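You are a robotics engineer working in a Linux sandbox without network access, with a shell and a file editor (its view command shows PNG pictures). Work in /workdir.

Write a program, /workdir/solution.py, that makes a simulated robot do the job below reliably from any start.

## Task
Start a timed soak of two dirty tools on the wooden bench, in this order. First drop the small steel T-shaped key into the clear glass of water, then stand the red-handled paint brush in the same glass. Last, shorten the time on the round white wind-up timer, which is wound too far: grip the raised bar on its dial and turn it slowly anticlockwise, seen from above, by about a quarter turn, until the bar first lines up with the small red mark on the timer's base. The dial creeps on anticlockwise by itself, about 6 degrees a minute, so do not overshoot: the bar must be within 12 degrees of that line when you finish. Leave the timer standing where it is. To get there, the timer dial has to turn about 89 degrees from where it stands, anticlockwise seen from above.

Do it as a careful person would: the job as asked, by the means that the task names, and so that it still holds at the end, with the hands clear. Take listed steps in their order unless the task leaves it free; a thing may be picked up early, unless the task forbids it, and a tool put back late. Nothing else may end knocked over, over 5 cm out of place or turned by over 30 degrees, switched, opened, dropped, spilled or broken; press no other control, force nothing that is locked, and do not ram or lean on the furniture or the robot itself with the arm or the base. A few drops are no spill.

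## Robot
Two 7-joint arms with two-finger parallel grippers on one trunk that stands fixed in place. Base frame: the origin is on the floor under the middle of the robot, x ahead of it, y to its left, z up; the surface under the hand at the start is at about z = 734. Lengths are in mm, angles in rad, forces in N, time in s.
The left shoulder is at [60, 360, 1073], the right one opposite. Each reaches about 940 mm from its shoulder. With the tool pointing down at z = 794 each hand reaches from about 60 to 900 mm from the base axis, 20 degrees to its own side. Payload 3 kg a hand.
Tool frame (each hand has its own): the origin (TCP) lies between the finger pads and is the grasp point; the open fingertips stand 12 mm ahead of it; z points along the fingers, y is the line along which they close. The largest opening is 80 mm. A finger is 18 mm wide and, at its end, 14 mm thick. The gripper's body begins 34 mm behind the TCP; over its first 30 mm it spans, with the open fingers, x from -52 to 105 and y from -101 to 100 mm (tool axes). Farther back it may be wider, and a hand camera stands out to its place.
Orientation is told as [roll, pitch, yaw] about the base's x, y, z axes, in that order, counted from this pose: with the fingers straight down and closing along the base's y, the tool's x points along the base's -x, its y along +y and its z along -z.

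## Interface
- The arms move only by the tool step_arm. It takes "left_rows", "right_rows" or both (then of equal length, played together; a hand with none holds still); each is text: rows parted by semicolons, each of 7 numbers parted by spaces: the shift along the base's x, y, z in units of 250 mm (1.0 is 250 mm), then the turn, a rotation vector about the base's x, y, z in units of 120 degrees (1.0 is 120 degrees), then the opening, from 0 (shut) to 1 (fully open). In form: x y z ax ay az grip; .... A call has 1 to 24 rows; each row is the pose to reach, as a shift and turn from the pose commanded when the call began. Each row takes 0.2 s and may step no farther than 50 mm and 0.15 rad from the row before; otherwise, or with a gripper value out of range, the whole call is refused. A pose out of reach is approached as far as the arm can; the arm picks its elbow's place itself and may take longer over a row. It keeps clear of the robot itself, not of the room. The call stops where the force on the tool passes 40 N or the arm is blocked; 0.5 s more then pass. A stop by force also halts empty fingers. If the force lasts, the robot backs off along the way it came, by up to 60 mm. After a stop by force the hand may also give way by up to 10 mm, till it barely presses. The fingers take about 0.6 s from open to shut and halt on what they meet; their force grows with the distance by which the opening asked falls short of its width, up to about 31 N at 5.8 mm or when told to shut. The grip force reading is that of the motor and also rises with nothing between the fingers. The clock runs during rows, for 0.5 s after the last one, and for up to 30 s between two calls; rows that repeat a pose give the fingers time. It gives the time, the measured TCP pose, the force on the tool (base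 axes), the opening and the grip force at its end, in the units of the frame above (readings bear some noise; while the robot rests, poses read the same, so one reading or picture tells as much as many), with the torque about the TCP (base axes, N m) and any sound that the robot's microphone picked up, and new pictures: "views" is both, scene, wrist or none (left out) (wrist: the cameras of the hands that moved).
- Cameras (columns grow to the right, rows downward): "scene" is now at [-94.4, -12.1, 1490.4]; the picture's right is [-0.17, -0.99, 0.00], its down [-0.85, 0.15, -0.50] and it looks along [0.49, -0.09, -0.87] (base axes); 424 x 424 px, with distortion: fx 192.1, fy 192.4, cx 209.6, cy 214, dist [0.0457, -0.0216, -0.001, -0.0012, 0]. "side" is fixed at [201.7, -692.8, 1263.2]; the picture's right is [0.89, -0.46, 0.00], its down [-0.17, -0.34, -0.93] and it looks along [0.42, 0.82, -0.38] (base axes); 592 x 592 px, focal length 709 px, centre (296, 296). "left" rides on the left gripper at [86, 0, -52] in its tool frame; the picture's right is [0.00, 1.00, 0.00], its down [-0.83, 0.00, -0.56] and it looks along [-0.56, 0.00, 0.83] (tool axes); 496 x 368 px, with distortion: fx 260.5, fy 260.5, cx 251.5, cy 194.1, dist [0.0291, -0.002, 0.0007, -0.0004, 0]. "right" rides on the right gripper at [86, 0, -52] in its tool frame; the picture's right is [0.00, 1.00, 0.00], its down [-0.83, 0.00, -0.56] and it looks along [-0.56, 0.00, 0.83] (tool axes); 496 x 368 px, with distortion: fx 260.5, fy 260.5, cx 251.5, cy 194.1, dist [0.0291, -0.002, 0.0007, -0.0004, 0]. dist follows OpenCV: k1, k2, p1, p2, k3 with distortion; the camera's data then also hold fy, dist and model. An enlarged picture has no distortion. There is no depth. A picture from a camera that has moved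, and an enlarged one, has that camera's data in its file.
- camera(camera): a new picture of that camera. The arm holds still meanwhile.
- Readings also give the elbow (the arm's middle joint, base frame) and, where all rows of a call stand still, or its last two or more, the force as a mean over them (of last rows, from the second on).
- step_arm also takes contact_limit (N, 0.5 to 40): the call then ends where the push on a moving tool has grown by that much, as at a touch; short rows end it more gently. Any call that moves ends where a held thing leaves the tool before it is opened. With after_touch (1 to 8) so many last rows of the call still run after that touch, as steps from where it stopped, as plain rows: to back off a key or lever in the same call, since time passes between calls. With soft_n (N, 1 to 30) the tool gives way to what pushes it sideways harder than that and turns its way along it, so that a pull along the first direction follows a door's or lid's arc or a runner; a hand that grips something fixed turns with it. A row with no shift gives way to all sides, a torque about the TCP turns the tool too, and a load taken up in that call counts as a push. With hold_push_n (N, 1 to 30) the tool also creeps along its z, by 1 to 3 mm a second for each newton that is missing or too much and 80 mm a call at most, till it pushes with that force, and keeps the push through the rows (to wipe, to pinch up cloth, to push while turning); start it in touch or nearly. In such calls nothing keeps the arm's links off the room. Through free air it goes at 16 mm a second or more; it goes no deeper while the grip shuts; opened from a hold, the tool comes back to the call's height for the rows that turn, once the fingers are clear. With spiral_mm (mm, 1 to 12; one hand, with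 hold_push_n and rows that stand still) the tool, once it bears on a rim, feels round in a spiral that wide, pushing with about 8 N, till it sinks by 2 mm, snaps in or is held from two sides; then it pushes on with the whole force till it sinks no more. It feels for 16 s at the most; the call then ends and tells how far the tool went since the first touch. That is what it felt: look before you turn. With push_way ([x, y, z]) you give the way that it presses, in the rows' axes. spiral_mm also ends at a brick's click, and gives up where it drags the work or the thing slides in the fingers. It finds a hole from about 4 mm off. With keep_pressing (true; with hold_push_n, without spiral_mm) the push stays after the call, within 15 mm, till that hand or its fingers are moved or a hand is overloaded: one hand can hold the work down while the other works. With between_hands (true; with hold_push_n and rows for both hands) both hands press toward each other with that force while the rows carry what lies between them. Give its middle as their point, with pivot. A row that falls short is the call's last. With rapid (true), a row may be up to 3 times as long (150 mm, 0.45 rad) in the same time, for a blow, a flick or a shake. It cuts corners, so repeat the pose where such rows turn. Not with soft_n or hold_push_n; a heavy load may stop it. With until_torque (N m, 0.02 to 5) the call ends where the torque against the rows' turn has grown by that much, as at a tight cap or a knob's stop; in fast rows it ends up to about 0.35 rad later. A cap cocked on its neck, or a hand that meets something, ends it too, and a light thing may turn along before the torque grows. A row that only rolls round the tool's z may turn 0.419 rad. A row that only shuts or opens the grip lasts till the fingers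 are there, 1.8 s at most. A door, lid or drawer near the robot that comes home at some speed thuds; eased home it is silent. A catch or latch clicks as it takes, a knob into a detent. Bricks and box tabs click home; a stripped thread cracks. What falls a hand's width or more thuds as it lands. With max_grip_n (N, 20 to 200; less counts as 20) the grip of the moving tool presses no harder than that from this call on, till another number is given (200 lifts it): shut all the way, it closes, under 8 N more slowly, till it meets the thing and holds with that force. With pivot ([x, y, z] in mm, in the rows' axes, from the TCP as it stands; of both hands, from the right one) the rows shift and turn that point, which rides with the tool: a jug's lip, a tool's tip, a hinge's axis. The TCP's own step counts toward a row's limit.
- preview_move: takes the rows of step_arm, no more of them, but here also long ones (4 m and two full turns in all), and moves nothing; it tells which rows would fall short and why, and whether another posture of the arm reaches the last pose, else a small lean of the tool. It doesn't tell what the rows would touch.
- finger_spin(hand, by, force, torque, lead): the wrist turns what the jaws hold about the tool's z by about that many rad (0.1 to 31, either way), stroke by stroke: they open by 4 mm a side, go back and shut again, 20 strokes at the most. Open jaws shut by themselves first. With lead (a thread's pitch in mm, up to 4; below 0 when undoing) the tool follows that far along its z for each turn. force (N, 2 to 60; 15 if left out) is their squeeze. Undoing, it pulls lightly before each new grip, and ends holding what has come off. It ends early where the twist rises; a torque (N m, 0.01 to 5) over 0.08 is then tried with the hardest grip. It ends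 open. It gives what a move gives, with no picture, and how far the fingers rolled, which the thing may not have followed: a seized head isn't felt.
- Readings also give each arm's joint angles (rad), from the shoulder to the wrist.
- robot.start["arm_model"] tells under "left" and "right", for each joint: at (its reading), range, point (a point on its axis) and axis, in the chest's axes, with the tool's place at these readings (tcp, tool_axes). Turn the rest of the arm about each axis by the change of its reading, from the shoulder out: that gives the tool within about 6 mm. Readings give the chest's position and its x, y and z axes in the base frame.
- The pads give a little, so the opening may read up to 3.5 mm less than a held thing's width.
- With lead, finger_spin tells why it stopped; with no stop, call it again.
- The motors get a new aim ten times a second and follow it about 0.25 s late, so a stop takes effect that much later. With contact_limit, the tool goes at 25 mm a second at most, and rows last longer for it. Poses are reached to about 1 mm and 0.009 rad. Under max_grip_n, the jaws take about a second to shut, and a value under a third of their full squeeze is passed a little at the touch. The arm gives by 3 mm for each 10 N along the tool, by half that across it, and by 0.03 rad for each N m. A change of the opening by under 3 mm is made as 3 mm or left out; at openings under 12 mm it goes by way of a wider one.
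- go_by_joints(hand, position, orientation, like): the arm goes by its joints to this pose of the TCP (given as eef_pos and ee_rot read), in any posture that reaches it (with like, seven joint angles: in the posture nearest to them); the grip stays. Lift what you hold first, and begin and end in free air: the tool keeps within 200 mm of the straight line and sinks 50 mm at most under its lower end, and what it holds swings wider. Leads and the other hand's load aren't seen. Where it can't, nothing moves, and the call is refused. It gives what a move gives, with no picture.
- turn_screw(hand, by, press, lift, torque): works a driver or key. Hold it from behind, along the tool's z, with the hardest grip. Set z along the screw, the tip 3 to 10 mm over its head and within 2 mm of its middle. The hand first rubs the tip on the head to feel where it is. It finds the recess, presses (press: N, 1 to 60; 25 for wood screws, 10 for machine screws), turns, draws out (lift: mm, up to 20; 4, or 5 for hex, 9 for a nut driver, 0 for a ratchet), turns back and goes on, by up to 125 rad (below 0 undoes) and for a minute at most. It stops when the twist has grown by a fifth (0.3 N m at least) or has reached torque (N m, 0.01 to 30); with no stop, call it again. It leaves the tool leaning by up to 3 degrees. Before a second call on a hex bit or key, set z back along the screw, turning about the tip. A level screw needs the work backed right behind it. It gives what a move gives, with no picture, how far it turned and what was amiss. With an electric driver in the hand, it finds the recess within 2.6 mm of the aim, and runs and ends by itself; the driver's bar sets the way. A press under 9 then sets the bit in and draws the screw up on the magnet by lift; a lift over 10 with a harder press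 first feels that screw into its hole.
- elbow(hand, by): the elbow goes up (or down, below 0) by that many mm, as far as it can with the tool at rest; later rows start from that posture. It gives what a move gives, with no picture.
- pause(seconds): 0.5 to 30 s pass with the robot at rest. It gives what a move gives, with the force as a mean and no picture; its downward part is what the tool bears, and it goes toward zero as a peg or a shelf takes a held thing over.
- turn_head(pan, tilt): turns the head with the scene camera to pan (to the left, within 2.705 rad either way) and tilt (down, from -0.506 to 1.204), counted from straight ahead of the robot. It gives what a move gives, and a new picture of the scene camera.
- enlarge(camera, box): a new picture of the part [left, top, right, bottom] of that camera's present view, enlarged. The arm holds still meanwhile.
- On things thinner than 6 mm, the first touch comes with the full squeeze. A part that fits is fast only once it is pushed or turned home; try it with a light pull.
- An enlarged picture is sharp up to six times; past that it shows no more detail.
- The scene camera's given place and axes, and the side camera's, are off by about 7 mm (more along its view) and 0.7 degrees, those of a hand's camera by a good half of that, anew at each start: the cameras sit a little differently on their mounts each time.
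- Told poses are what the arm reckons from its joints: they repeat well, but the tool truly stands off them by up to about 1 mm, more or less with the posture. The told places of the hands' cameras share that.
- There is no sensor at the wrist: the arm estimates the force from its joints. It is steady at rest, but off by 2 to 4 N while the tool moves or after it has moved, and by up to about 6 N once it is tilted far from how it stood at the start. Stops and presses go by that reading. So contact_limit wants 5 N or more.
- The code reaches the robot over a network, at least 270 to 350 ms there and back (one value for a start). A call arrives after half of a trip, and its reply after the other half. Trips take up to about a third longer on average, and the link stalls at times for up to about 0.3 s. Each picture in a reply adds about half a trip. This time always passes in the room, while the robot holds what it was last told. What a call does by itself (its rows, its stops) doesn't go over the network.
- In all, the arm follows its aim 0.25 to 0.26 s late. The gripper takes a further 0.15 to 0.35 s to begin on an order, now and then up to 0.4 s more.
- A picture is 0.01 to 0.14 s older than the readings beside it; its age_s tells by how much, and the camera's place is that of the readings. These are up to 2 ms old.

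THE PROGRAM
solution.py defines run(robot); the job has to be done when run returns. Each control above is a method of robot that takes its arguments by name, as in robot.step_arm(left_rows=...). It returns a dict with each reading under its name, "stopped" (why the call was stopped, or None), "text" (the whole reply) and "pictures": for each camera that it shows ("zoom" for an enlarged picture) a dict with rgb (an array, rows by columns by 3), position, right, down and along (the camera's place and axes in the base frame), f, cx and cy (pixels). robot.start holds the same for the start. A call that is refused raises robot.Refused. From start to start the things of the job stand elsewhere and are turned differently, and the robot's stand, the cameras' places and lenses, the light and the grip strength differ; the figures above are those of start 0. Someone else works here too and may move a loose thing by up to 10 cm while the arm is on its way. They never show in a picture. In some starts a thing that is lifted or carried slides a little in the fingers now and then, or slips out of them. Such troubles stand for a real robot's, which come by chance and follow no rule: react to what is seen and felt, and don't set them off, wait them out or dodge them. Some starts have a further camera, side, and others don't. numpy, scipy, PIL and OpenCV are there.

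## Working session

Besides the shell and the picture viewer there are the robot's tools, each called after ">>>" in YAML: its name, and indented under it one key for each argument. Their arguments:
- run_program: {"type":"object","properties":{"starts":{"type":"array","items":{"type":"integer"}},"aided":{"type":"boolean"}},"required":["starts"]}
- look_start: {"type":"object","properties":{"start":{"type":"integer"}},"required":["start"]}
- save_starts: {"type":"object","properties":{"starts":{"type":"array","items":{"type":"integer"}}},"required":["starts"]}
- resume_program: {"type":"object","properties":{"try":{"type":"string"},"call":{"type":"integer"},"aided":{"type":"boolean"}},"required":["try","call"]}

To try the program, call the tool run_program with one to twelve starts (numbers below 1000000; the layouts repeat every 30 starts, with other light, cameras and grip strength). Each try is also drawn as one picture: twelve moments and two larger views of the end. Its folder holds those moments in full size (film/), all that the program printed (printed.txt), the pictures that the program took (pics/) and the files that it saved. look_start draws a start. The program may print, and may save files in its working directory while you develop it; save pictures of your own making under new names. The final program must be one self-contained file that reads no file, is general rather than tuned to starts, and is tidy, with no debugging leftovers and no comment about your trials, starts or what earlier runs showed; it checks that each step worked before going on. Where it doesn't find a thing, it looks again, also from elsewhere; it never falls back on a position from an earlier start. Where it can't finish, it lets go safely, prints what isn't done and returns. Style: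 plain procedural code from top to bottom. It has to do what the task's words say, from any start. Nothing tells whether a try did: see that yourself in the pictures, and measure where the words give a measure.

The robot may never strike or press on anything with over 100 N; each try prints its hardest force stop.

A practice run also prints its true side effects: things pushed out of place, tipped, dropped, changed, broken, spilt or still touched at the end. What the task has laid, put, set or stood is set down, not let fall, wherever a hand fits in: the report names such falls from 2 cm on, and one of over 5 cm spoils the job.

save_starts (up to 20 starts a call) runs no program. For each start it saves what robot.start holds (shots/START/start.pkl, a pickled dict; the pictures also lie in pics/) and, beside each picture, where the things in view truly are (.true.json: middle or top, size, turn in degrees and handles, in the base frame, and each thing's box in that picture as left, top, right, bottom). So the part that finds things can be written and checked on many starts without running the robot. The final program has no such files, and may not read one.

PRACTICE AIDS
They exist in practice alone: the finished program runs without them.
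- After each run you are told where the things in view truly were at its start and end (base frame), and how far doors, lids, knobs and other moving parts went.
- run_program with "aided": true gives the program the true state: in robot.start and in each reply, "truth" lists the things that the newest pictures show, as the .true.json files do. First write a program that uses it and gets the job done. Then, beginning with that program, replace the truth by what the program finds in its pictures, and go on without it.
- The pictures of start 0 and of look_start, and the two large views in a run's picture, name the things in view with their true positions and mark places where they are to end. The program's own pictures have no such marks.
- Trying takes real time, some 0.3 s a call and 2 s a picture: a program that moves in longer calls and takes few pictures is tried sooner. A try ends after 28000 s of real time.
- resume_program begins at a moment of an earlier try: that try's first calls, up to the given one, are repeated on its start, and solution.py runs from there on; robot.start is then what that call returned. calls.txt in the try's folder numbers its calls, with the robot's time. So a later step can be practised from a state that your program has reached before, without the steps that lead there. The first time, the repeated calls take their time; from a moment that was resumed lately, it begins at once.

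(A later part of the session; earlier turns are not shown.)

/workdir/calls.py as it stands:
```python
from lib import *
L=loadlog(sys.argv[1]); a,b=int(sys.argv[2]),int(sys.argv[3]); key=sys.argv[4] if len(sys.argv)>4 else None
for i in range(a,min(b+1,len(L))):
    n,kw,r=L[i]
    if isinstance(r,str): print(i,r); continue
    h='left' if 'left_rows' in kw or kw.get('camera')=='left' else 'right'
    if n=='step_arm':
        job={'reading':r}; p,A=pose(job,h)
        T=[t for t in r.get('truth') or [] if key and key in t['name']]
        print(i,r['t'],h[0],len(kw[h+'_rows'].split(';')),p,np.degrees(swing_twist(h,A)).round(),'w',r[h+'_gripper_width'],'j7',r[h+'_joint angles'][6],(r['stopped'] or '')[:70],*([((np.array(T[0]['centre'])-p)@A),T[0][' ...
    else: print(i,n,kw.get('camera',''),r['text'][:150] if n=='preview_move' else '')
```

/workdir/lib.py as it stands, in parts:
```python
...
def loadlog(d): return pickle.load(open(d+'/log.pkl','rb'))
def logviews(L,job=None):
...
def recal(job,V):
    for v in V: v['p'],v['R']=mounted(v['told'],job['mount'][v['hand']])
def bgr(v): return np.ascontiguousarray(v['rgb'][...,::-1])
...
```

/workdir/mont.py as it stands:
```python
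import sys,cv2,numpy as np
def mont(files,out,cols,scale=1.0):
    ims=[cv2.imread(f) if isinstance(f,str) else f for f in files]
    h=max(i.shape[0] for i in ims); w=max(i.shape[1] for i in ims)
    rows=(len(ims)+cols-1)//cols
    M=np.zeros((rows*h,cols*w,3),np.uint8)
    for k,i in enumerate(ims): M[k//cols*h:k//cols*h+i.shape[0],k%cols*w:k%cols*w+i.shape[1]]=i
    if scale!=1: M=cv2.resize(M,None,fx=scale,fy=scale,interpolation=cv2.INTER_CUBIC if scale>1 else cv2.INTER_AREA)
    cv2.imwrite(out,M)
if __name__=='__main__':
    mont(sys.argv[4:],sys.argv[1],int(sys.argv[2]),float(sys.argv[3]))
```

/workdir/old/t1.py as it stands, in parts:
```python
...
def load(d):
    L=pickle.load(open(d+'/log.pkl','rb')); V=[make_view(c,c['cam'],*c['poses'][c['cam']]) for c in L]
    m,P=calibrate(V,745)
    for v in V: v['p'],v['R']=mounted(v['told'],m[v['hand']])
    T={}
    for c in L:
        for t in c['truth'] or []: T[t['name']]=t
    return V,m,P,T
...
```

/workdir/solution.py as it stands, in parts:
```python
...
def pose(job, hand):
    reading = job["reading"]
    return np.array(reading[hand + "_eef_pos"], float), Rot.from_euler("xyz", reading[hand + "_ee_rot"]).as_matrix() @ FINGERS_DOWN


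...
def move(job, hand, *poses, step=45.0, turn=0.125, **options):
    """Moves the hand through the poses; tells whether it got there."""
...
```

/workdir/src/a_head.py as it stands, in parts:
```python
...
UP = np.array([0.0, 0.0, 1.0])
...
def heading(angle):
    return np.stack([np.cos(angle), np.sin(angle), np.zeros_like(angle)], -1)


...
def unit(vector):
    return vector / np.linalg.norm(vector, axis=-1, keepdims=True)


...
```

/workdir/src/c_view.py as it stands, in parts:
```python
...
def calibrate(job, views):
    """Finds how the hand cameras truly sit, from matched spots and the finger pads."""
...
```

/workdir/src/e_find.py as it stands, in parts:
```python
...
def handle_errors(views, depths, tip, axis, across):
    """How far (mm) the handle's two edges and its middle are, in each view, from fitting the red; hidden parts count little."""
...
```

```bash
cd /workdir && python3 calls.py runs/018_start110 96 114 && sed -n 97,110p runs/018_start110/calls.txt | cut -c1-150; cat x5.py; cat lib.py
```

```text
96 camera right 
97 170.3 l 12 [ 552.7  448.9 1055.5] [-0. -0. -0.] w 80.1 j7 -0.696 
98 175.9 r 22 [725.3 -11.8 981.8] [-2.  1. 77.] w 80.1 j7 -0.695 
99 177.9 r 6 [745.9 -19.8 979.5] [-19.  -9. 115.] w 80.1 j7 -1.251 
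100 enlarge right 
101 preview_move  every row is in reach
102 182.3 r 9 [765.9 -61.7 865. ] [  0.  -0. 137.] w 52.0 j7 -1.763 
103 183.3 r 1 [765.9 -62.  865.1] [  0.   0. 137.] w 52.0 j7 -1.768 
104 188.1 r 10 [766.7 -62.4 777.7] [  0.  -0. 138.] w 52.0 j7 -1.772 stopped in row 10 (right hand): the force on the tool changed by as mu
105 189.2 r 1 [765.9 -62.3 777.8] [  0.  -0. 138.] w 52.0 j7 -1.768 
106 191.2 r 1 [765.9 -61.6 777.7] [  0.  -0. 138.] w 37.2 j7 -1.768 
107 193.2 r 6 [767.6 -60.9 777.7] [ -0.  -0. 138.] w 37.2 j7 -1.768 
108 198.4 r 22 [767.9 -60.5 777.5] [  0.  -0. 187.] w 37.2 j7 -2.594 
109 201.0 r 9 [768.2 -60.7 777.4] [ -0.  -0. 205.] w 37.2 j7 -2.902 
110 202.8 r 5 [763.8 -62.9 777.7] [ -1.   1. 205.] w 37.2 j7 -2.899 
111 204.3 r 1 [763.7 -63.1 777.7] [ -0.   1. 205.] w 51.7 j7 -2.904 
112 205.5 r 2 [763.4 -63.3 795. ] [ -1.   1. 205.] w 52.0 j7 -2.904 
113 207.1 r 4 [763.1 -63.9 966.3] [ -1.   1. 205.] w 52.0 j7 -2.943 
114 209.5 r 5 [723.7 -81.4 978.6] [  9. -19. 205.] w 80.1 j7 -2.744 
97 170.3 s step_arm
98 175.9 s step_arm
99 177.9 s step_arm
100 178.2 s enlarge
101 179.3 s preview_move
102 182.3 s step_arm
103 183.3 s step_arm
104 188.1 s step_arm
105 189.2 s step_arm
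106 191.2 s step_arm
107 193.2 s step_arm
108 198.4 s step_arm
109 201.0 s step_arm
110 202.8 s step_arm
def run(robot):
    job=dict(robot=robot,reading=robot.start,opening={'right':22.,'left':80.},z=734.)
    h='right'
    def thing(k): return [t for t in robot.camera(camera='right')['truth'] if k in t['name']][0]
    T={t['name']:t for t in robot.start['truth']}; c=np.array(T['timer dial']['centre']); job['wall']=(np.array([1.,0]),c[0]+124)
    if c[1]>-150:
        travel(job,h,(np.r_[c[:2],860.],tool_axes(0.5)))
        out=[]
        def st():
            T={t['name']:t for t in robot.camera(camera='right')['truth']}
            return np.array([T['timer dial']['now'],T['round wind-up timer']['yaw'],*T['timer dial']['centre'][:2]])
        for name,push,turn,deg,opt in (('plain',30,0.04,20,{}),('soft',30,0.04,20,{'soft_n':3}),('slow',30,0.01,15,{}),('p10',10,0.04,8,{}),('p10slow',10,0.006,6,{}),('p18',18,0.04,8,{}),('p18slow',18,0.006,6,{}),('fast',30,0.12,20,{})):
            a=st(); A=tool_axes(np.radians(a[1]+360-a[0]+0.5)); p=np.r_[a[2:],779.]
            move(job,h,(p+12*UP,A)); move(job,h,(p-6*UP,A),step=10,contact_limit=6); move(job,h,(np.r_[p[:2],pose(job,h)[0][2]+0.5],A)); set_grip(job,h,0)
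            a=st(); p0,A=pose(job,h)
            move(job,h,*[(p0,A)]*6,hold_push_n=push,keep_pressing=True,**opt); p,A=pose(job,h); F=job['reading']['right_contact_force']
            move(job,h,(p,Rot.from_euler('z',deg,degrees=True).as_matrix()@A),turn=turn,hold_push_n=push,keep_pressing=True,**opt)
            b=st(); print(name,'shift',(p-p0).round(1),F,'| dial %.1f base %.0f'%(a[0]-b[0],b[1]-a[1]),b[2:]-a[2:],'T',job['reading']['right_torque'][2],job['reading']['right_contact_force'])
            move(job,h,*[pose(job,h)]*5,hold_push_n=3); set_grip(job,h,22); move(job,h,(pose(job,h)[0]+12*UP,pose(job,h)[1]))
        return
    b=thing('brush'); travel(job,h,(np.r_[b['centre'][:2],900.],tool_axes(0.8)))
    out=[]
    for k,(along,skew,pitch,back) in enumerate([(28,16,-10,0)]+[(40,0,0,0.8),(40,0,0,-1.5),(40,0,-10,0.8),(40,0,-10,-1.5)]*3):
        b=thing('brush'); yaw=np.radians(b['yaw']); A=tool_axes(yaw+np.radians(skew),np.radians(pitch)); p=np.r_[(np.array(b['centre'])+(along-98)*heading(yaw))[:2],734+tcp_height(np.radians(pitch))]
        set_grip(job,h,27); move(job,h,(p+45*UP,A)); move(job,h,(p-6*UP,A),step=10,contact_limit=6); z=pose(job,h)[0][2]
        if z>753: print('blocked',z); return
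        move(job,h,(np.r_[p[:2],z+back],A)); set_grip(job,h,0); w=width(job,h); z1=pose(job,h)[0][2]
        move(job,h,(pose(job,h)[0]+45*UP,A),step=7); move(job,h,*[pose(job,h)]*8); b=thing('brush')
        print(k,pitch,back,'z %.1f %.1f'%(z-734,z1-734),'w',w,width(job,h),b['centre'][2]-734,b['tilt'])
        if width(job,h)>2: move(job,h,(p+(-4*(k==0),14*(k==0),20),A)); move(job,h,(p+(-4*(k==0),14*(k==0),0),A),step=10,contact_limit=6)
        set_grip(job,h,27); move(job,h,(pose(job,h)[0]+45*UP,A))
import glob,pickle,json,time,sys
from mont import mont
SRC=''.join(open(f).read() for f in sorted(glob.glob('/workdir/src/[a-y]_*.py')))
exec(compile(SRC,'sol','exec'))
def truth(s):
    th={}
    for f in glob.glob(f'/workdir/shots/{s%30}/pics/*.true.json'):
        for t in json.load(open(f))['things']: th[t['name']]=t
    return th
def newjob(reading,robot=None):
    return dict(robot=robot,reading=reading,opening={h:80. for h in HANDS},gain={},mount={h:np.zeros(6) for h in HANDS},lens={},z=BENCH_Z)
np.set_printoptions(precision=1,suppress=True,linewidth=170)
def loadlog(d): return pickle.load(open(d+'/log.pkl','rb'))
def logviews(L,job=None):
    job=job or newjob(L[0][2]); V=[]
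    for h in HANDS: make_view(job,h,L[0][2]['pictures'][h]) if L[0][2].get('pictures',{}).get(h) else None
    for i,(n,kw,r) in enumerate(L):
        if isinstance(r,str): continue
        if 'left_eef_pos' in r: job['reading']=r
        if n in('camera','enlarge') and kw['camera'] in HANDS:
            v=make_view(job,kw['camera'],list(r['pictures'].values())[0]); v['call']=i; v['zoom']=n=='enlarge'; v['truth']={t['name']:t for t in r.get('truth') or []}; v['t']=job['reading']['t']; V.append(v)
    return job,V
def recal(job,V):
    for v in V: v['p'],v['R']=mounted(v['told'],job['mount'][v['hand']])
def bgr(v): return np.ascontiguousarray(v['rgb'][...,::-1])
def norm8(a,lo=None,hi=None):
    lo=np.percentile(a,1) if lo is None else lo; hi=np.percentile(a,99) if hi is None else hi
    return cv2.cvtColor(np.clip((a-lo)/(hi-lo)*255,0,255).astype(np.uint8),cv2.COLOR_GRAY2BGR)
```

```bash
cd /workdir && cat > x6.py <<'E'
def run(robot):
    job=dict(robot=robot,reading=robot.start,opening={'right':0.,'left':80.},z=734.)
    h='right'
    def st():
        T={t['name']:t for t in robot.camera(camera='right')['truth']}
        return np.array([T['timer dial']['now'],T['round wind-up timer']['yaw'],*T['timer dial']['centre'][:2]])
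    for name,deg,opt in (('plain',10,{}),('plain',10,{}),('plain',10,{}),('plain',10,{}),('plain',-20,{}),('plain',-20,{}),('soft',10,{'soft_n':3}),('soft',10,{'soft_n':3}),('soft',10,{'soft_n':3}),('soft',10,{'soft_n':3}),('soft',20,{'soft_n':3})):
        a=st()
        move(job,h,*[pose(job,h)]*6,hold_push_n=30,keep_pressing=True,**opt); p,A=pose(job,h); F=job['reading']['right_contact_force']
        move(job,h,(p,Rot.from_euler('z',deg,degrees=True).as_matrix()@A),turn=0.04,hold_push_n=30,keep_pressing=True,**opt)
        b=st(); print(name,deg,'| dial %.1f base %.0f'%(a[0]-b[0],b[1]-a[1]),b[2:]-a[2:],'T',job['reading']['right_torque'],job['reading']['right_contact_force'])
E
cat src/[a-y]_*.py x6.py > solution.py
```

```text
(no output)
```

>>> resume_program:
  try: "018_start110"
  call: 106
  aided: true

```text
start 110: the program ran to its end; ended at 247 s after 44 calls; force stops 0; side effects: timer dial is still touched; picture: runs/019_start110/film.png
truly, at the start (base frame, mm): small steel t key middle [733.0, 33.0, 738.0], turned -99.0 degrees; glass tumbler middle [653.0, 5.0, 780.0], turned 168.0 degrees; medium red paint brush middle [691.0, 167.0, 741.0], turned 31.0 degrees; timer dial middle [767.0, -63.0, 763.0], turned to 268.9 degrees (shut 0.0, open 330.0); black webbing strap middle [666.0, 312.0, 743.0], its own corners [[664.0, 185.0, 735.0], [656.0, 345.0, 747.0], [637.0, 368.0, 741.0], [634.0, 192.0, 735.0]], 88% lying open; pale grey light switch middle [677.0, 348.0, 740.0], turned -73.0 degrees; black power adapter middle [701.0, 111.0, 749.0], turned 176.0 degrees; black and red screwdriver middle [711.0, -332.0, 749.0], turned -53.0 degrees; black aerial middle [620.0, 500.0, 740.0], turned -90.0 degrees;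 junction box lid middle [632.0, -409.0, 758.0], turned -134.0 degrees; brown capacitor middle [740.0, -165.0, 757.0], turned -64.0 degrees; keyboard power slider middle [726.0, -145.0, 751.0], slid to 0.0 (shut 0.0, open 5.0); big led bulb middle [770.0, 165.0, 766.0], turned -76.0 degrees; brown capacitor middle [749.0, -160.0, 757.0], turned -63.0 degrees; black keyboard middle [746.0, -221.0, 745.0], turned -63.0 degrees; white junction box middle [629.0, -405.0, 745.0], turned -134.0 degrees
truly, at the end (base frame, mm): small steel t key middle [653.0, 6.0, 750.0], turned -106.0 degrees; glass tumbler middle [653.0, 5.0, 780.0], turned 168.0 degrees; medium red paint brush middle [639.0, 39.0, 835.0], turned -59.0 degrees; timer dial middle [773.0, -61.0, 763.0], turned to 218.3 degrees (shut 0.0, open 330.0); round wind-up timer middle [773.0, -61.0, 747.0], turned -35.0 degrees; grey aaa battery middle [741.0, -111.0, 747.0], turned -63.0 degrees; green aaa battery middle [761.0, -150.0, 747.0], turned -63.0 degrees; keyboard power slider middle [726.0, -145.0, 751.0], slid to 0.0 (shut 0.0, open 5.0); brown capacitor middle [749.0, -160.0, 757.0], turned -63.0 degrees; brown capacitor middle [740.0, -165.0, 757.0], turned -64.0 degrees; black lens carriage middle [848.0, -175.0, 748.0], turned -90.0 degrees; black keyboard middle [746.0, -221.0, 745.0], turned -63.0 degrees; black power adapter middle [708.0, 111.0, 749.0], turned 176.0 degrees; carriage guide rod middle [841.0, -245.0, 752.0], slid to 0.0 (shut 0.0, open 26.0); grey battery cover middle [840.0, 133.0, 741.0], turned -133.0 degrees; big led bulb middle [770.0, 167.0, 765.0], turned -76.0 degrees
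truly, parts that move: timer dial turns from 0 (shut) to 330 (open) degrees: 268.9 at the start, 218.3 to 268.9 on the way, 218.3 at the end; keyboard power slider slides from 0 (shut) to 5 (open) mm: 0 at the start, 0 to 0 on the way, 0 at the end; clear case lid turns from 0 (shut) to 150 (open) degrees: -0 at the start, -0 to -0 on the way, -0 at the end; carriage guide rod slides from 0 (shut) to 26 (open) mm: 0 at the start, 0 to 0 on the way, 0 at the end; keyboard battery spring slides from 0 (shut) to 6 (open) mm: 2.6 at the start, 2.6 to 2.6 on the way, 2.6 at the end
plain 10 | dial 7.7 base 2 [4. 2.] T [-0.41, 0.15, 0.08] [-0.4, 1.5, 27.0]
plain 10 | dial 6.7 base 3 [1. 1.] T [-0.45, 0.3, -0.16] [-1.2, 2.4, 31.6]
plain 10 | dial 8.2 base 2 [0. 0.] T [-0.76, -0.07, 0.07] [-2.5, 3.8, 29.3]
plain 10 | dial 8.3 base 2 [0. 1.] T [0.37, 0.06, -0.15] [-3.2, 1.1, 31.6]
plain -20 | dial -8.3 base -12 [ 1. -2.] T [-0.34, 0.13, 0.23] [3.8, 1.2, 28.6]
plain -20 | dial -16.9 base -3 [ 0. -1.] T [-0.14, 0.33, 0.1] [5.1, 0.1, 29.2]
soft 10 | dial 3.8 base 6 [0. 0.] T [0.44, -0.21, -0.14] [-0.8, -2.6, 31.6]
soft 10 | dial 3.5 base 7 [0. 0.] T [0.33, 0.29, -0.09] [-1.9, -3.0, 31.5]
soft 10 | dial 3.2 base 6 [0. 0.] T [0.41, -0.14, -0.08] [3.0, 0.5, 29.4]
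soft 10 | dial 3.5 base 7 [0. 1.] T [0.41, -0.16, 0.0] [-1.7, -2.8, 33.4]
soft 20 | dial 11.9 base 8 [0. 0.] T [0.18, 0.05, 0.03] [2.7, 0.4, 27.9]
```

```bash
cd /workdir && cat > x6.py <<'E'
def run(robot):
    job=dict(robot=robot,reading=robot.start,opening={'right':0.,'left':80.},z=734.)
    h='right'
    def st():
        T={t['name']:t for t in robot.camera(camera='right')['truth']}
        return np.array([T['timer dial']['now'],T['round wind-up timer']['yaw'],*T['timer dial']['centre'][:2]])
    for name,deg,turn,opt in (('plain',40,0.04,{}),('back',-40,0.04,{}),('fast',40,0.1,{}),('back',-40,0.1,{}),('s8',40,0.04,{'soft_n':8}),('back',-40,0.04,{'soft_n':8}),('slow',40,0.02,{})):
        a=st()
        move(job,h,*[pose(job,h)]*6,hold_push_n=30,keep_pressing=True,soft_n=3); p,A=pose(job,h); F=job['reading']['right_contact_force']
        move(job,h,(p,Rot.from_euler('z',deg,degrees=True).as_matrix()@A),turn=turn,hold_push_n=30,keep_pressing=True,**opt)
        b=st(); print(name,deg,'| dial %.1f base %.0f'%(a[0]-b[0],b[1]-a[1]),b[2:]-a[2:],'T',job['reading']['right_torque'],job['reading']['right_contact_force'])
E
cat src/[a-y]_*.py x6.py > solution.py
```

```text
(no output)
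```

>>> resume_program:
  try: "018_start110"
  call: 106
  aided: true

```text
start 110: the program ran to its end; ended at 243 s after 29 calls; force stops 0; side effects: timer dial is still touched; picture: runs/020_start110/film.png
truly, at the start (base frame, mm): small steel t key middle [733.0, 33.0, 738.0], turned -99.0 degrees; glass tumbler middle [653.0, 5.0, 780.0], turned 168.0 degrees; medium red paint brush middle [691.0, 167.0, 741.0], turned 31.0 degrees; timer dial middle [767.0, -63.0, 763.0], turned to 268.9 degrees (shut 0.0, open 330.0); black webbing strap middle [666.0, 312.0, 743.0], its own corners [[664.0, 185.0, 735.0], [656.0, 345.0, 747.0], [637.0, 368.0, 741.0], [634.0, 192.0, 735.0]], 88% lying open; pale grey light switch middle [677.0, 348.0, 740.0], turned -73.0 degrees; black power adapter middle [701.0, 111.0, 749.0], turned 176.0 degrees; black and red screwdriver middle [711.0, -332.0, 749.0], turned -53.0 degrees; black aerial middle [620.0, 500.0, 740.0], turned -90.0 degrees; junction box lid middle [632.0, -409.0, 758.0], turned -134.0 degrees; brown capacitor middle [740.0, -165.0, 757.0], turned -64.0 degrees; keyboard power slider middle [726.0, -145.0, 751.0], slid to 0.0 (shut 0.0, open 5.0); big led bulb middle [770.0, 165.0, 766.0], turned -76.0 degrees; brown capacitor middle [749.0, -160.0, 757.0], turned -63.0 degrees; black keyboard middle [746.0, -221.0, 745.0], turned -63.0 degrees; white junction box middle [629.0, -405.0, 745.0], turned -134.0 degrees
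truly, at the end (base frame, mm): glass tumbler middle [653.0, 5.0, 780.0], turned 168.0 degrees; medium red paint brush middle [639.0, 39.0, 835.0], turned -59.0 degrees; timer dial middle [772.0, -62.0, 763.0], turned to 220.6 degrees (shut 0.0, open 330.0); round wind-up timer middle [772.0, -62.0, 747.0], turned -52.0 degrees; grey aaa battery middle [741.0, -111.0, 747.0], turned -63.0 degrees; green aaa battery middle [761.0, -150.0, 747.0], turned -63.0 degrees; keyboard power slider middle [726.0, -145.0, 751.0], slid to 0.0 (shut 0.0, open 5.0); brown capacitor middle [749.0, -160.0, 757.0], turned -63.0 degrees; brown capacitor middle [740.0, -165.0, 757.0], turned -64.0 degrees; black lens carriage middle [848.0, -175.0, 748.0], turned -90.0 degrees; black keyboard middle [746.0, -221.0, 745.0], turned -63.0 degrees; black power adapter middle [708.0, 111.0, 749.0], turned 176.0 degrees; carriage guide rod middle [841.0, -245.0, 752.0], slid to 0.0 (shut 0.0, open 26.0); grey battery cover middle [840.0, 133.0, 741.0], turned -133.0 degrees; big led bulb middle [770.0, 167.0, 765.0], turned -76.0 degrees; black and red screwdriver middle [711.0, -332.0, 749.0], turned -53.0 degrees
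truly, parts that move: timer dial turns from 0 (shut) to 330 (open) degrees: 268.9 at the start, 215.2 to 268.9 on the way, 220.6 at the end; keyboard power slider slides from 0 (shut) to 5 (open) mm: 0 at the start, 0 to 0 on the way, 0 at the end; carriage guide rod slides from 0 (shut) to 26 (open) mm: 0 at the start, 0 to 0 on the way, 0 at the end
plain 40 | dial 24.0 base 16 [4. 3.] T [0.49, 0.11, -0.1] [-0.9, -2.2, 30.3]
back -40 | dial -14.1 base -26 [ 0. -2.] T [-0.56, 0.3, 0.08] [0.3, 0.8, 28.5]
fast 40 | dial 24.7 base 15 [0. 2.] T [0.61, -0.28, 0.2] [-1.0, 1.2, 29.6]
back -40 | dial -20.5 base -19 [ 0. -2.] T [0.26, -0.25, 0.25] [1.0, -1.8, 31.3]
s8 40 | dial 15.2 base 24 [1. 2.] T [0.49, -0.02, -0.1] [1.9, -0.3, 27.3]
back -40 | dial -17.9 base -21 [-1. -3.] T [-0.37, 0.26, 0.19] [4.1, 0.0, 29.4]
slow 40 | dial 18.1 base 22 [1. 1.] T [0.46, 0.07, 0.01] [1.7, -2.3, 31.1]
```

```bash
cd /workdir && cat > x6.py <<'E'
def run(robot):
    job=dict(robot=robot,reading=robot.start,opening={'right':0.,'left':80.},z=734.)
    h='right'
    def st():
        T={t['name']:t for t in robot.camera(camera='right')['truth']}
        return np.array([T['timer dial']['now'],T['round wind-up timer']['yaw'],*T['timer dial']['centre'][:2]])
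    def turn(vec,n,**opt):
        rows=';'.join('0 0 0 %.5f %.5f %.5f 0'%tuple(np.array(vec)*(k+1)/n/np.radians(120)) for k in range(n))
        job['reading']=robot.step_arm(right_rows=rows,hold_push_n=30,keep_pressing=True,**opt)
    turn([0,0,0],6,soft_n=3)
    for tilt in ((0,0),(.02,0),(-.02,0),(0,.02),(0,-.02),(.04,0),(-.04,0),(0,.04),(0,-.04)):
        turn([*tilt,0],3); r=job['reading']; T0=r['right_torque']; rot=r['right_ee_rot']
        a=st(); turn([0,0,0.35],9); b=st(); turn([0,0,-0.35],9); c=st()
        print(tilt,T0[:2],rot,'| base %.0f %.0f'%(b[1]-a[1],c[1]-b[1]),c[2:],job['reading']['right_contact_force'])
        turn([-tilt[0],-tilt[1],0],3)
E
cat src/[a-y]_*.py x6.py > solution.py
```

```text
(no output)
```

>>> resume_program:
  try: "018_start110"
  call: 106
  aided: true

```text
start 110: the program ran to its end; ended at 279 s after 64 calls; force stops 0; side effects: timer dial is still touched; picture: runs/021_start110/film.png
truly, at the start (base frame, mm): small steel t key middle [733.0, 33.0, 738.0], turned -99.0 degrees; glass tumbler middle [653.0, 5.0, 780.0], turned 168.0 degrees; medium red paint brush middle [691.0, 167.0, 741.0], turned 31.0 degrees; timer dial middle [767.0, -63.0, 763.0], turned to 268.9 degrees (shut 0.0, open 330.0); black webbing strap middle [666.0, 312.0, 743.0], its own corners [[664.0, 185.0, 735.0], [656.0, 345.0, 747.0], [637.0, 368.0, 741.0], [634.0, 192.0, 735.0]], 88% lying open; pale grey light switch middle [677.0, 348.0, 740.0], turned -73.0 degrees; black power adapter middle [701.0, 111.0, 749.0], turned 176.0 degrees; black and red screwdriver middle [711.0, -332.0, 749.0], turned -53.0 degrees; black aerial middle [620.0, 500.0, 740.0], turned -90.0 degrees; junction box lid middle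 [632.0, -409.0, 758.0], turned -134.0 degrees; brown capacitor middle [740.0, -165.0, 757.0], turned -64.0 degrees; keyboard power slider middle [726.0, -145.0, 751.0], slid to 0.0 (shut 0.0, open 5.0); big led bulb middle [770.0, 165.0, 766.0], turned -76.0 degrees; brown capacitor middle [749.0, -160.0, 757.0], turned -63.0 degrees; black keyboard middle [746.0, -221.0, 745.0], turned -63.0 degrees; white junction box middle [629.0, -405.0, 745.0], turned -134.0 degrees
truly, at the end (base frame, mm): glass tumbler middle [653.0, 5.0, 780.0], turned 168.0 degrees; medium red paint brush middle [639.0, 39.0, 835.0], turned -59.0 degrees; timer dial middle [771.0, -63.0, 763.0], turned to 230.0 degrees (shut 0.0, open 330.0); round wind-up timer middle [771.0, -63.0, 747.0], turned -83.0 degrees; grey aaa battery middle [741.0, -111.0, 747.0], turned -63.0 degrees; green aaa battery middle [761.0, -150.0, 747.0], turned -63.0 degrees; keyboard power slider middle [726.0, -145.0, 751.0], slid to 0.0 (shut 0.0, open 5.0); brown capacitor middle [749.0, -160.0, 757.0], turned -63.0 degrees; brown capacitor middle [740.0, -165.0, 757.0], turned -64.0 degrees; black lens carriage middle [848.0, -175.0, 748.0], turned -90.0 degrees; black keyboard middle [746.0, -221.0, 745.0], turned -63.0 degrees; black power adapter middle [708.0, 111.0, 749.0], turned 176.0 degrees; carriage guide rod middle [841.0, -245.0, 752.0], slid to 0.0 (shut 0.0, open 26.0); grey battery cover middle [840.0, 133.0, 741.0], turned -133.0 degrees; big led bulb middle [770.0, 167.0, 765.0], turned -76.0 degrees; black and red screwdriver middle [711.0, -332.0, 749.0], turned -53.0 degrees
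truly, parts that move: timer dial turns from 0 (shut) to 330 (open) degrees: 268.9 at the start, 218.3 to 268.9 on the way, 230 at the end; keyboard power slider slides from 0 (shut) to 5 (open) mm: 0 at the start, 0 to 0 on the way, 0 at the end; carriage guide rod slides from 0 (shut) to 26 (open) mm: 0 at the start, 0 to 0 on the way, 0 at the end; keyboard battery spring slides from 0 (shut) to 6 (open) mm: 2.6 at the start, 2.6 to 2.6 on the way, 2.6 at the end
(0, 0) [-0.39, 0.1] [-0.002, 0.012, 2.401] | base 3 -8 [771. -63.] [-1.4, -2.6, 33.0]
(0.02, 0) [-0.58, 0.12] [-0.007, 0.002, 2.4] | base 5 -5 [770. -63.] [1.2, 0.0, 30.3]
(-0.02, 0) [0.49, 0.16] [0.0, 0.021, 2.396] | base 7 -2 [771. -62.] [-3.9, -4.0, 31.1]
(0, 0.02) [0.26, -0.31] [0.0, 0.0, 2.4] | base 13 -13 [770. -62.] [-3.9, -2.6, 30.8]
(0, -0.02) [-0.29, 0.57] [-0.014, 0.019, 2.396] | base 5 -7 [771. -63.] [2.1, -0.4, 29.3]
(0.04, 0) [-0.53, 0.17] [-0.019, -0.009, 2.397] | base 6 -7 [771. -63.] [3.3, 1.8, 29.0]
(-0.04, 0) [0.56, -0.06] [0.007, 0.031, 2.396] | base 4 -6 [771. -62.] [-4.9, -1.5, 31.8]
(0, 0.04) [0.13, -0.6] [0.005, -0.01, 2.397] | base 5 -11 [770. -61.] [-4.7, -2.0, 30.6]
(0, -0.04) [-0.04, 0.76] [-0.026, 0.03, 2.398] | base 1 -8 [770. -63.] [2.3, -2.4, 28.1]
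```

```bash
cd /workdir && python3 calls.py runs/018_start110 58 96 brush
```

```text
58 117.9 r 5 [ 674.7   26.3 1035.7] [-3.  3. 43.] w 20.0 j7 -0.035  [-65.8  -3.9   4.9] 39.0 3
59 camera right 
60 preview_move  every row is in reach
61 124.0 r 22 [ 635.6   35.6 1021.2] [ 60.  36. -46.] w 20.0 j7 0.909  [-65.3  -4.    4.9] -34.0 69
62 125.8 r 5 [ 635.3   36.4 1020.2] [ 70.  40. -60.] w 19.2 j7 1.073  [-70.2  -2.5   5.6] -77.0 81
63 preview_move  every row is in reach
64 131.9 l 21 [ 478.3    5.6 1075.8] [ -0. -18.  -0.] w 80.1 j7 0.03  [-109.8   24.6  168.3] -78.0 81
65 camera left 
66 camera right 
67 enlarge left 
68 135.0 r 2 [ 631.6   37.9 1027.1] [ 69.  39. -69.] w 19.2 j7 1.211  [-70.2  -2.6   6.5] -107.0 80
69 camera left 
70 camera right 
71 enlarge left 
72 138.0 r 2 [ 631.5   38.5 1006.9] [ 68.  39. -69.] w 19.2 j7 1.21  [-70.3  -2.3   6.2] -107.0 79
73 140.0 r 16 [631.   40.1 988.7] [ 67.  38. -69.] w 19.2 j7 1.189 stopped in row 4 (right hand): the force on the tool changed by as muc [-69.4  -2.5   5.5] -102.0 77
74 141.4 r 13 [632.   39.6 988.3] [ 67.  38. -69.] w 19.2 j7 1.189 stopped in row 2 (right hand): the force on the tool changed by as muc [-70.3  -3.    4.3] -101.0 76
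75 142.8 r 13 [632.2  39.8 987. ] [ 66.  38. -69.] w 19.2 j7 1.196 stopped in row 2 (right hand): the force on the tool changed by as muc [-70.1  -3.1   4.9] -99.0 75
76 camera left 
77 camera right 
78 enlarge left 
79 146.7 r 6 [ 631.6   37.7 1027.4] [ 68.  38. -69.] w 19.2 j7 1.227  [-69.4  -3.    3.7] -103.0 77
80 camera left 
81 camera right 
82 enlarge left 
83 149.9 r 3 [ 636.3   40.  1027.8] [ 66.  38. -57.] w 19.2 j7 1.066  [-69.7  -3.4   4.2] -63.0 75
84 camera left 
85 camera right 
86 enlarge left 
87 153.1 r 3 [ 637.7   40.  1007.1] [ 66.  37. -56.] w 19.2 j7 1.004  [-70.2  -2.7   4.4] -54.0 74
88 158.5 r 16 [630.3  52.1 904.8] [ 57.  34. -56.] w 19.2 j7 0.956 stopped in row 16 (right hand): the force on the tool changed by as mu [-69.3  -3.6   3.2] -58.0 64
89 camera left 
90 camera right 
91 enlarge left 
92 161.4 r 1 [630.2  51.1 905.9] [ 57.  34. -56.] w 19.2 j7 0.955  [-69.5  -3.6   3.2] -58.0 64
93 162.8 r 1 [630.2  51.1 905.8] [ 57.  34. -56.] w 50.2 j7 0.955  [-70.7  -3.5  15. ] -59.0 56
94 165.1 r 7 [651.7  15.7 994.8] [ 57.  34. -56.] w 50.2 j7 1.045  [-135.    -8.3   89.2] -59.0 56
95 camera left 
96 camera right 
```

```bash
cd /workdir && cat mont.py && cat > v1.py <<'E'
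from lib import *
def truebrush(t):
    yaw,tilt=np.radians([t['yaw'],t['tilt']]); return np.array(t['centre'])
d=sys.argv[1]; calls=[int(c) for c in sys.argv[2:]]
L=loadlog(d); job,V=logviews(L); calibrate(job,V[:12]); recal(job,V)
ims=[]
for v in V:
    if v['call'] in calls:
        im=cv2.resize(bgr(v),None,fx=1.5,fy=1.5); ims.append(im)
        print(v['call'],{k:x for k,x in v['truth'].get('medium red paint brush',{}).items() if k not in('box',)})
cv2.imwrite('view/a.png',np.hstack(ims))
E
python3 v1.py runs/018_start110 65 66
```

```text
import sys,cv2,numpy as np
def mont(files,out,cols,scale=1.0):
    ims=[cv2.imread(f) if isinstance(f,str) else f for f in files]
    h=max(i.shape[0] for i in ims); w=max(i.shape[1] for i in ims)
    rows=(len(ims)+cols-1)//cols
    M=np.zeros((rows*h,cols*w,3),np.uint8)
    for k,i in enumerate(ims): M[k//cols*h:k//cols*h+i.shape[0],k%cols*w:k%cols*w+i.shape[1]]=i
    if scale!=1: M=cv2.resize(M,None,fx=scale,fy=scale,interpolation=cv2.INTER_CUBIC if scale>1 else cv2.INTER_AREA)
    cv2.imwrite(out,M)
if __name__=='__main__':
    mont(sys.argv[4:],sys.argv[1],int(sys.argv[2]),float(sys.argv[3]))
65 {'name': 'medium red paint brush', 'centre': [635.0, 30.0, 950.0], 'size': [195.0, 40.0, 14.0], 'yaw': -78.0, 'tilt': 81, 'foot_top_z': [852.0, 1048.0]}
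66 {'name': 'medium red paint brush', 'centre': [635.0, 30.0, 950.0], 'size': [195.0, 40.0, 14.0], 'yaw': -78.0, 'tilt': 81, 'foot_top_z': [852.0, 1048.0]}
```

View /workdir/view/a.png

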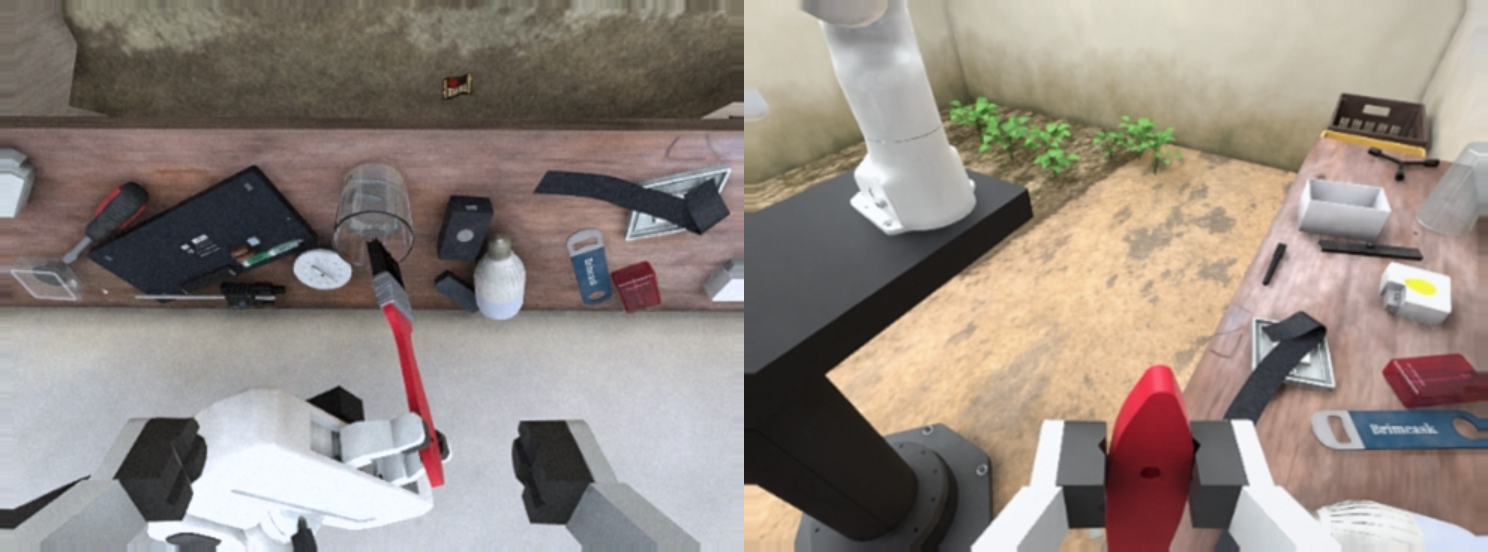

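```bash
cd /workdir && cat > v2.py <<'E'
from lib import *
import os
def collect():
    out=[]
    for d in sorted(glob.glob('runs/01[358]_start*')+glob.glob('runs/0[2-9]*_start*')):
        if not os.path.exists(d+'/log.pkl'): continue
        L=loadlog(d)
        if 'truth' not in L[0][2] or L[0][2]['t']>0: continue
        job,V=logviews(L); calibrate(job,V[:12]); recal(job,V)
        for a,b,c in zip(V,V[1:],V[2:]):
            if a['call']+1==b['call'] and b['call']+1==c['call'] and c['zoom'] and not a['zoom'] and not b['zoom'] and a['hand']!=b['hand']:
                t=a['truth'].get('medium red paint brush')
                if not t: continue
                p,A=b['tool']; cen=np.array(t['centre']); yaw,tilt=np.radians([t['yaw'],t['tilt']])
                ax=heading(yaw)*np.cos(tilt)-UP*np.sin(tilt)
                ax2=-heading(yaw)*np.cos(tilt)-UP*np.sin(tilt)
                if ax2@(cen-p)>ax@(cen-p): ax=ax2
                out.append((d[5:],a['call'],[a,b],p,A,cen-98*ax,ax))
    return out
if __name__=='__main__':
    D=collect(); pickle.dump(D,open('view/held.pkl','wb'))
    for d,c,V,p,A,tip,ax in D: print(d,c,'tip',(tip-p)@A,'end',(tip+196*ax-p)@A,'skew %.1f'%np.degrees(ax@A[:,1]))
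E
python3 v2.py
```

```text
013_start110 140 tip [18.3  0.3  4.3] end [-177.6   -3.7    8.4] skew -1.2
013_start150 102 tip [10.6  3.1  5.7] end [-184.7   -0.    21.4] skew -0.9
013_start150 106 tip [10.9 -0.5  7.5] end [-184.7    2.7   18.4] skew 1.0
013_start150 111 tip [10.2 -0.6  8.5] end [-185.8    2.3    6.6] skew 0.9
015_start110 65 tip [31.   1.3  5.5] end [-164.9   -3.5    5.4] skew -1.4
015_start110 70 tip [30.6  1.2  7.3] end [-165.3   -4.5    4.2] skew -1.6
015_start129 101 tip [19.2 -2.   4.3] end [-175.6   12.    21.4] skew 4.1
015_start129 106 tip [19.4 -2.   6.3] end [-176.     9.9   15.4] skew 3.5
015_start129 110 tip [18.5 -1.8  6.4] end [-177.     9.8   15.9] skew 3.4
015_start129 115 tip [18.5 -1.2  6.6] end [-177.     5.9   18.1] skew 2.1
015_start132 278 tip [ 54.1  -2.4 -13.2] end [-136.1    1.1   34. ] skew 1.0
015_start132 282 tip [57.1  0.9  6.3] end [-138.7   -1.5   13.1] skew -0.7
015_start132 287 tip [56.7  0.6 11.2] end [-139.1   -0.8    1.2] skew -0.4
015_start150 173 tip [37.8  2.7 16.4] end [-154.5  -10.5  -19. ] skew -3.9
015_start150 178 tip [36.   2.6 22.9] end [-152.6   -8.9  -29.5] skew -3.4
018_start110 65 tip [27.6  1.1  4.4] end [-168.1   -7.4    8.3] skew -2.5
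018_start110 69 tip [27.6 -4.1 -0.2] end [-167.9   -1.1   13.1] skew 0.9
018_start110 76 tip [27.9 -2.1  1.7] end [-168.    -4.1    8.1] skew -0.6
018_start110 80 tip [28.6 -2.9 -0.1] end [-167.3   -3.2    7.5] skew -0.1
018_start110 84 tip [28.1  1.9  6.5] end [-167.5   -8.8    1.8] skew -3.1
018_start110 89 tip [28.4  1.9  6.9] end [-167.1   -9.    -0.6] skew -3.2
018_start129 84 tip [21.8 -2.4  7.6] end [-173.1    9.    -9.2] skew 3.3
018_start129 89 tip [21.7 -1.9 10.9] end [-172.3    7.2  -15.9] skew 2.7
018_start132 81 tip [25.4 -0.9 13.2] end [-165.5    1.8  -31.4] skew 0.8
018_start132 85 tip [25.5 -1.  11.4] end [-166.2    3.1  -29.4] skew 1.2
018_start132 90 tip [25.  -1.1 14.2] end [-163.7    3.2  -38.6] skew 1.3
018_start150 64 tip [21.5  1.  18.5] end [-159.4   -4.8  -56.8] skew -1.7
018_start150 69 tip [21.5  1.6 16.9] end [-160.8   -9.   -54.3] skew -3.1
```

```bash
cd /workdir && cat > v3.py <<'E'
from lib import *
D=pickle.load(open('view/held.pkl','rb'))
def fit2(views, guesses, ws, wy):
    depths = [(ndi.distance_transform_edt(1 - red) - 0.5) * (1 - red) - (ndi.distance_transform_edt(red) - 0.5) * red for red in map(redness, views)]
    best = (0.0, None)
    for tip, axis, across in guesses:
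        def brush(x):
            turn = Rot.from_rotvec(x[3:] / 60).as_matrix()
            return tip + x[:3] + 60 * (axis - turn @ axis), turn @ axis, turn @ across
        def misfit(x):
            return np.r_[np.nan_to_num(handle_errors(views, depths, *brush(x)), nan=1).ravel(), 0.02 * x, 0.5 * x[3:] @ axis, [x[3:]@np.cross(axis,across)*0.3]*ws, [x[:3]@across*0.3]*wy]
        x = np.zeros(6)
        for scale in (8, 3, 1):
            x = least_squares(misfit, x, loss="cauchy", f_scale=scale, max_nfev=12).x
        errors = handle_errors(views, depths, *brush(x))
        shares = (np.abs(np.nan_to_num(errors, nan=9)) < 1.5).sum(1) / np.maximum(np.isfinite(errors).sum(1), 20)
        if min(shares[:2].mean(), shares[2]) > best[0]:
            best = (min(shares[:2].mean(), shares[2]), brush(x))
    return best
for name,vs,ws,wy in (('now',2,0,0),('obs 30',1,30,30),('obs 300',1,300,300),('both 10',2,10,0),('both 30',2,30,0),('both 100',2,100,30),('both 300',2,300,300)):
    E=[];S=[]
    for d,c,V,p,A,tip,ax in D:
        t=(tip-p)@A*[1,0,1]+[2,0,-1]; a=unit(ax@A*[1,0,1]+[0,0,0.03])
        turns = [A @ Rot.from_rotvec([0, angle, 0]).as_matrix() for angle in (0, 0.3, -0.3)]
        s,b=fit2(V[:vs],[(p+T@t,T@a,T@[0,1,0]) for T in turns],ws,wy)
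        E.append((b[0]+196*b[1]-tip-196*ax)@A); S.append(s)
    E=np.array(E); print(name,'rms',np.sqrt((E**2).mean(0)),'max',np.abs(E).max(0),'score',min(S).round(2)); print('   y',E[:,1].round().astype(int)); print('   z',E[:,2].round().astype(int))
E
python3 v3.py
```

```text
now rms [ 1.7 12.7  8.4] max [ 3.7 25.6 42.6] score 0.54
   y [ -7   0 -13 -21 -19 -26  -7 -11  -8 -12  -7   2   4  -3   7 -11  -1 -15 -25 -10  15 -11  12  -8 -10 -23  -6   5]
   z [ -1  -1   3  -5   5   0   0   2   2  -2 -43   0   3  -1   1   2  -7  -3   0   3   2   2   4   3   1  -1   1   1]
obs 30 rms [1.5 6.  4.9] max [ 3.2 11.9 19.6] score 0.6
   y [  2   4  -2  -1   3   4 -12 -10 -10  -5  -3   2  -1  10   5   7   0   3   3   8   9  -9  -7  -3  -4  -5   4   8]
   z [ -2  -2   2  -4   0   0   2   2   3   1 -20   0   0  -4   1  -4  -8  -8  -8  -2   1   1   2   1  -1   0  -1   1]
obs 300 rms [1.4 6.4 9. ] max [ 2.4 11.9 44.7] score 0.42
   y [  3   0  -3  -5   3   4 -12 -10 -10  -6  -1   2   1  10   9   7   1   4   3   9   9  -9  -7  -2  -3  -4   5   9]
   z [ -2  -1   2  -4  -1   0   2   2   3   1 -45   1   0  -5   2  -4  -8  -8  -8  -3   1   1   1   1  -1   0  -1   1]
both 10 rms [1.4 7.  9. ] max [ 4.1 20.7 44.5] score 0.54
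   y [ -2   0   0 -12   1   3  -7 -21 -10  -4   0   2  -3  11   6   1  -1   8   1   6   9  -5  -9  -4  -4  -8  -1   5]
   z [ -1  -1   1  -5  -1   0   0   4   2  -1 -44   0  -1  -5   1  -1  -7  -9  -8  -2   2   1  -1   2  -1   0   0   1]
both 30 rms [1.4 6.8 4.1] max [ 3.6 13.3 16. ] score 0.42
   y [ -3   0   0  -4   1   4  -9 -13 -12  -2 -12   2   1  11   9   5   3   1   2   5   8  -6 -10  -7  -3  -7   3  10]
   z [  0  -1   1  -3  -1   1   1   3   3   1 -16   0   0  -5   1  -4  -9  -7   2  -2   2   1   1   2  -1   0  -1   1]
both 100 rms [2.3 6.3 4.9] max [11.  11.9 19.6] score 0.65
   y [  3   0  -3  -7   3   4 -12 -10 -10  -5  -1   2  -2  11   9   6   0   3   2   8   8  -9  -8  -2  -3  -3   4   9]
   z [ -2  -1   2  -2  -2   1   2   2   3   1 -20   0   0  -5   1  -4  -8  -8  -9  -3   2   3   2   1  -1   0  -1   1]
both 300 rms [1.  6.2 8.8] max [ 2. 12. 44.] score 0.42
   y [  3   0  -3  -2   3   4 -12 -10 -10  -6  -1   2   1  10   5   8   1   4   3   9   9  -9  -7  -2  -4  -3   4   9]
   z [ -2  -1   2  -3  -2   1   2   2   3   1 -44   0   0  -4   1  -4  -8  -9   2  -3   1   2   2   0  -1  -1  -1   1]
```

```bash
cd /workdir && sed -i "s/^for name,vs,ws,wy in .*/for name,vs,ws,wy in (('obs 5',1,5,5),('obs 10',1,10,10),('obs 15',1,15,15)):/" v3.py && python3 v3.py && python3 v1.py runs/015_start132 278 282
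```

```text
obs 5 rms [1.5 6.  4.7] max [ 3.3 11.7 18.9] score 0.6
   y [ -1  -2  -1  -3   0   4  -8 -10 -12  -4  -5   2   3   8   4   1  -9   8   4   4   8 -10  -8  -7  -4  -6  -2   1]
   z [ -1  -2   1  -4   0   1   2   2   3   1 -19   0   2  -4   1  -1  -5  -9  -8  -1   2   3   1   2  -1  -1   1   0]
obs 10 rms [1.5 6.3 7.3] max [ 2.6 12.7 35.3] score 0.45
   y [  1  -3  -3 -12  -2  -6  -9 -10 -10  -4  -1   2   1   9   7   6   0   1  -2   6   8  -8  -6  -5  -4  -5   3  13]
   z [ -2  -1   2  -5   0   0   2   2   3   1 -35   0   2  -4   1  -4  -7  -7  -7  -2   2   1   2   2   0  -1  -1   1]
obs 15 rms [1.3 5.8 8.7] max [ 2.4 10.8 42.9] score 0.42
   y [  2   0  -2  -2   1   4  -9 -10 -11  -4  -2   2  -1  10   8   8   0   2   2   7   8  -9  -6  -4  -4  -5   3   8]
   z [ -2  -1   2  -4   0   0   2   2   3   1 -43   0   0  -4   1  -4  -7  -7  -8  -2   2   1   1   1  -1   0  -1   1]
278 {'name': 'medium red paint brush', 'centre': [527.0, 27.0, 957.0], 'size': [195.0, 40.0, 14.0], 'yaw': -69.0, 'tilt': 96, 'foot_top_z': [859.0, 1055.0]}
282 {'name': 'medium red paint brush', 'centre': [534.0, 19.0, 955.0], 'size': [195.0, 40.0, 14.0], 'yaw': -58.0, 'tilt': 106, 'foot_top_z': [859.0, 1051.0]}
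```

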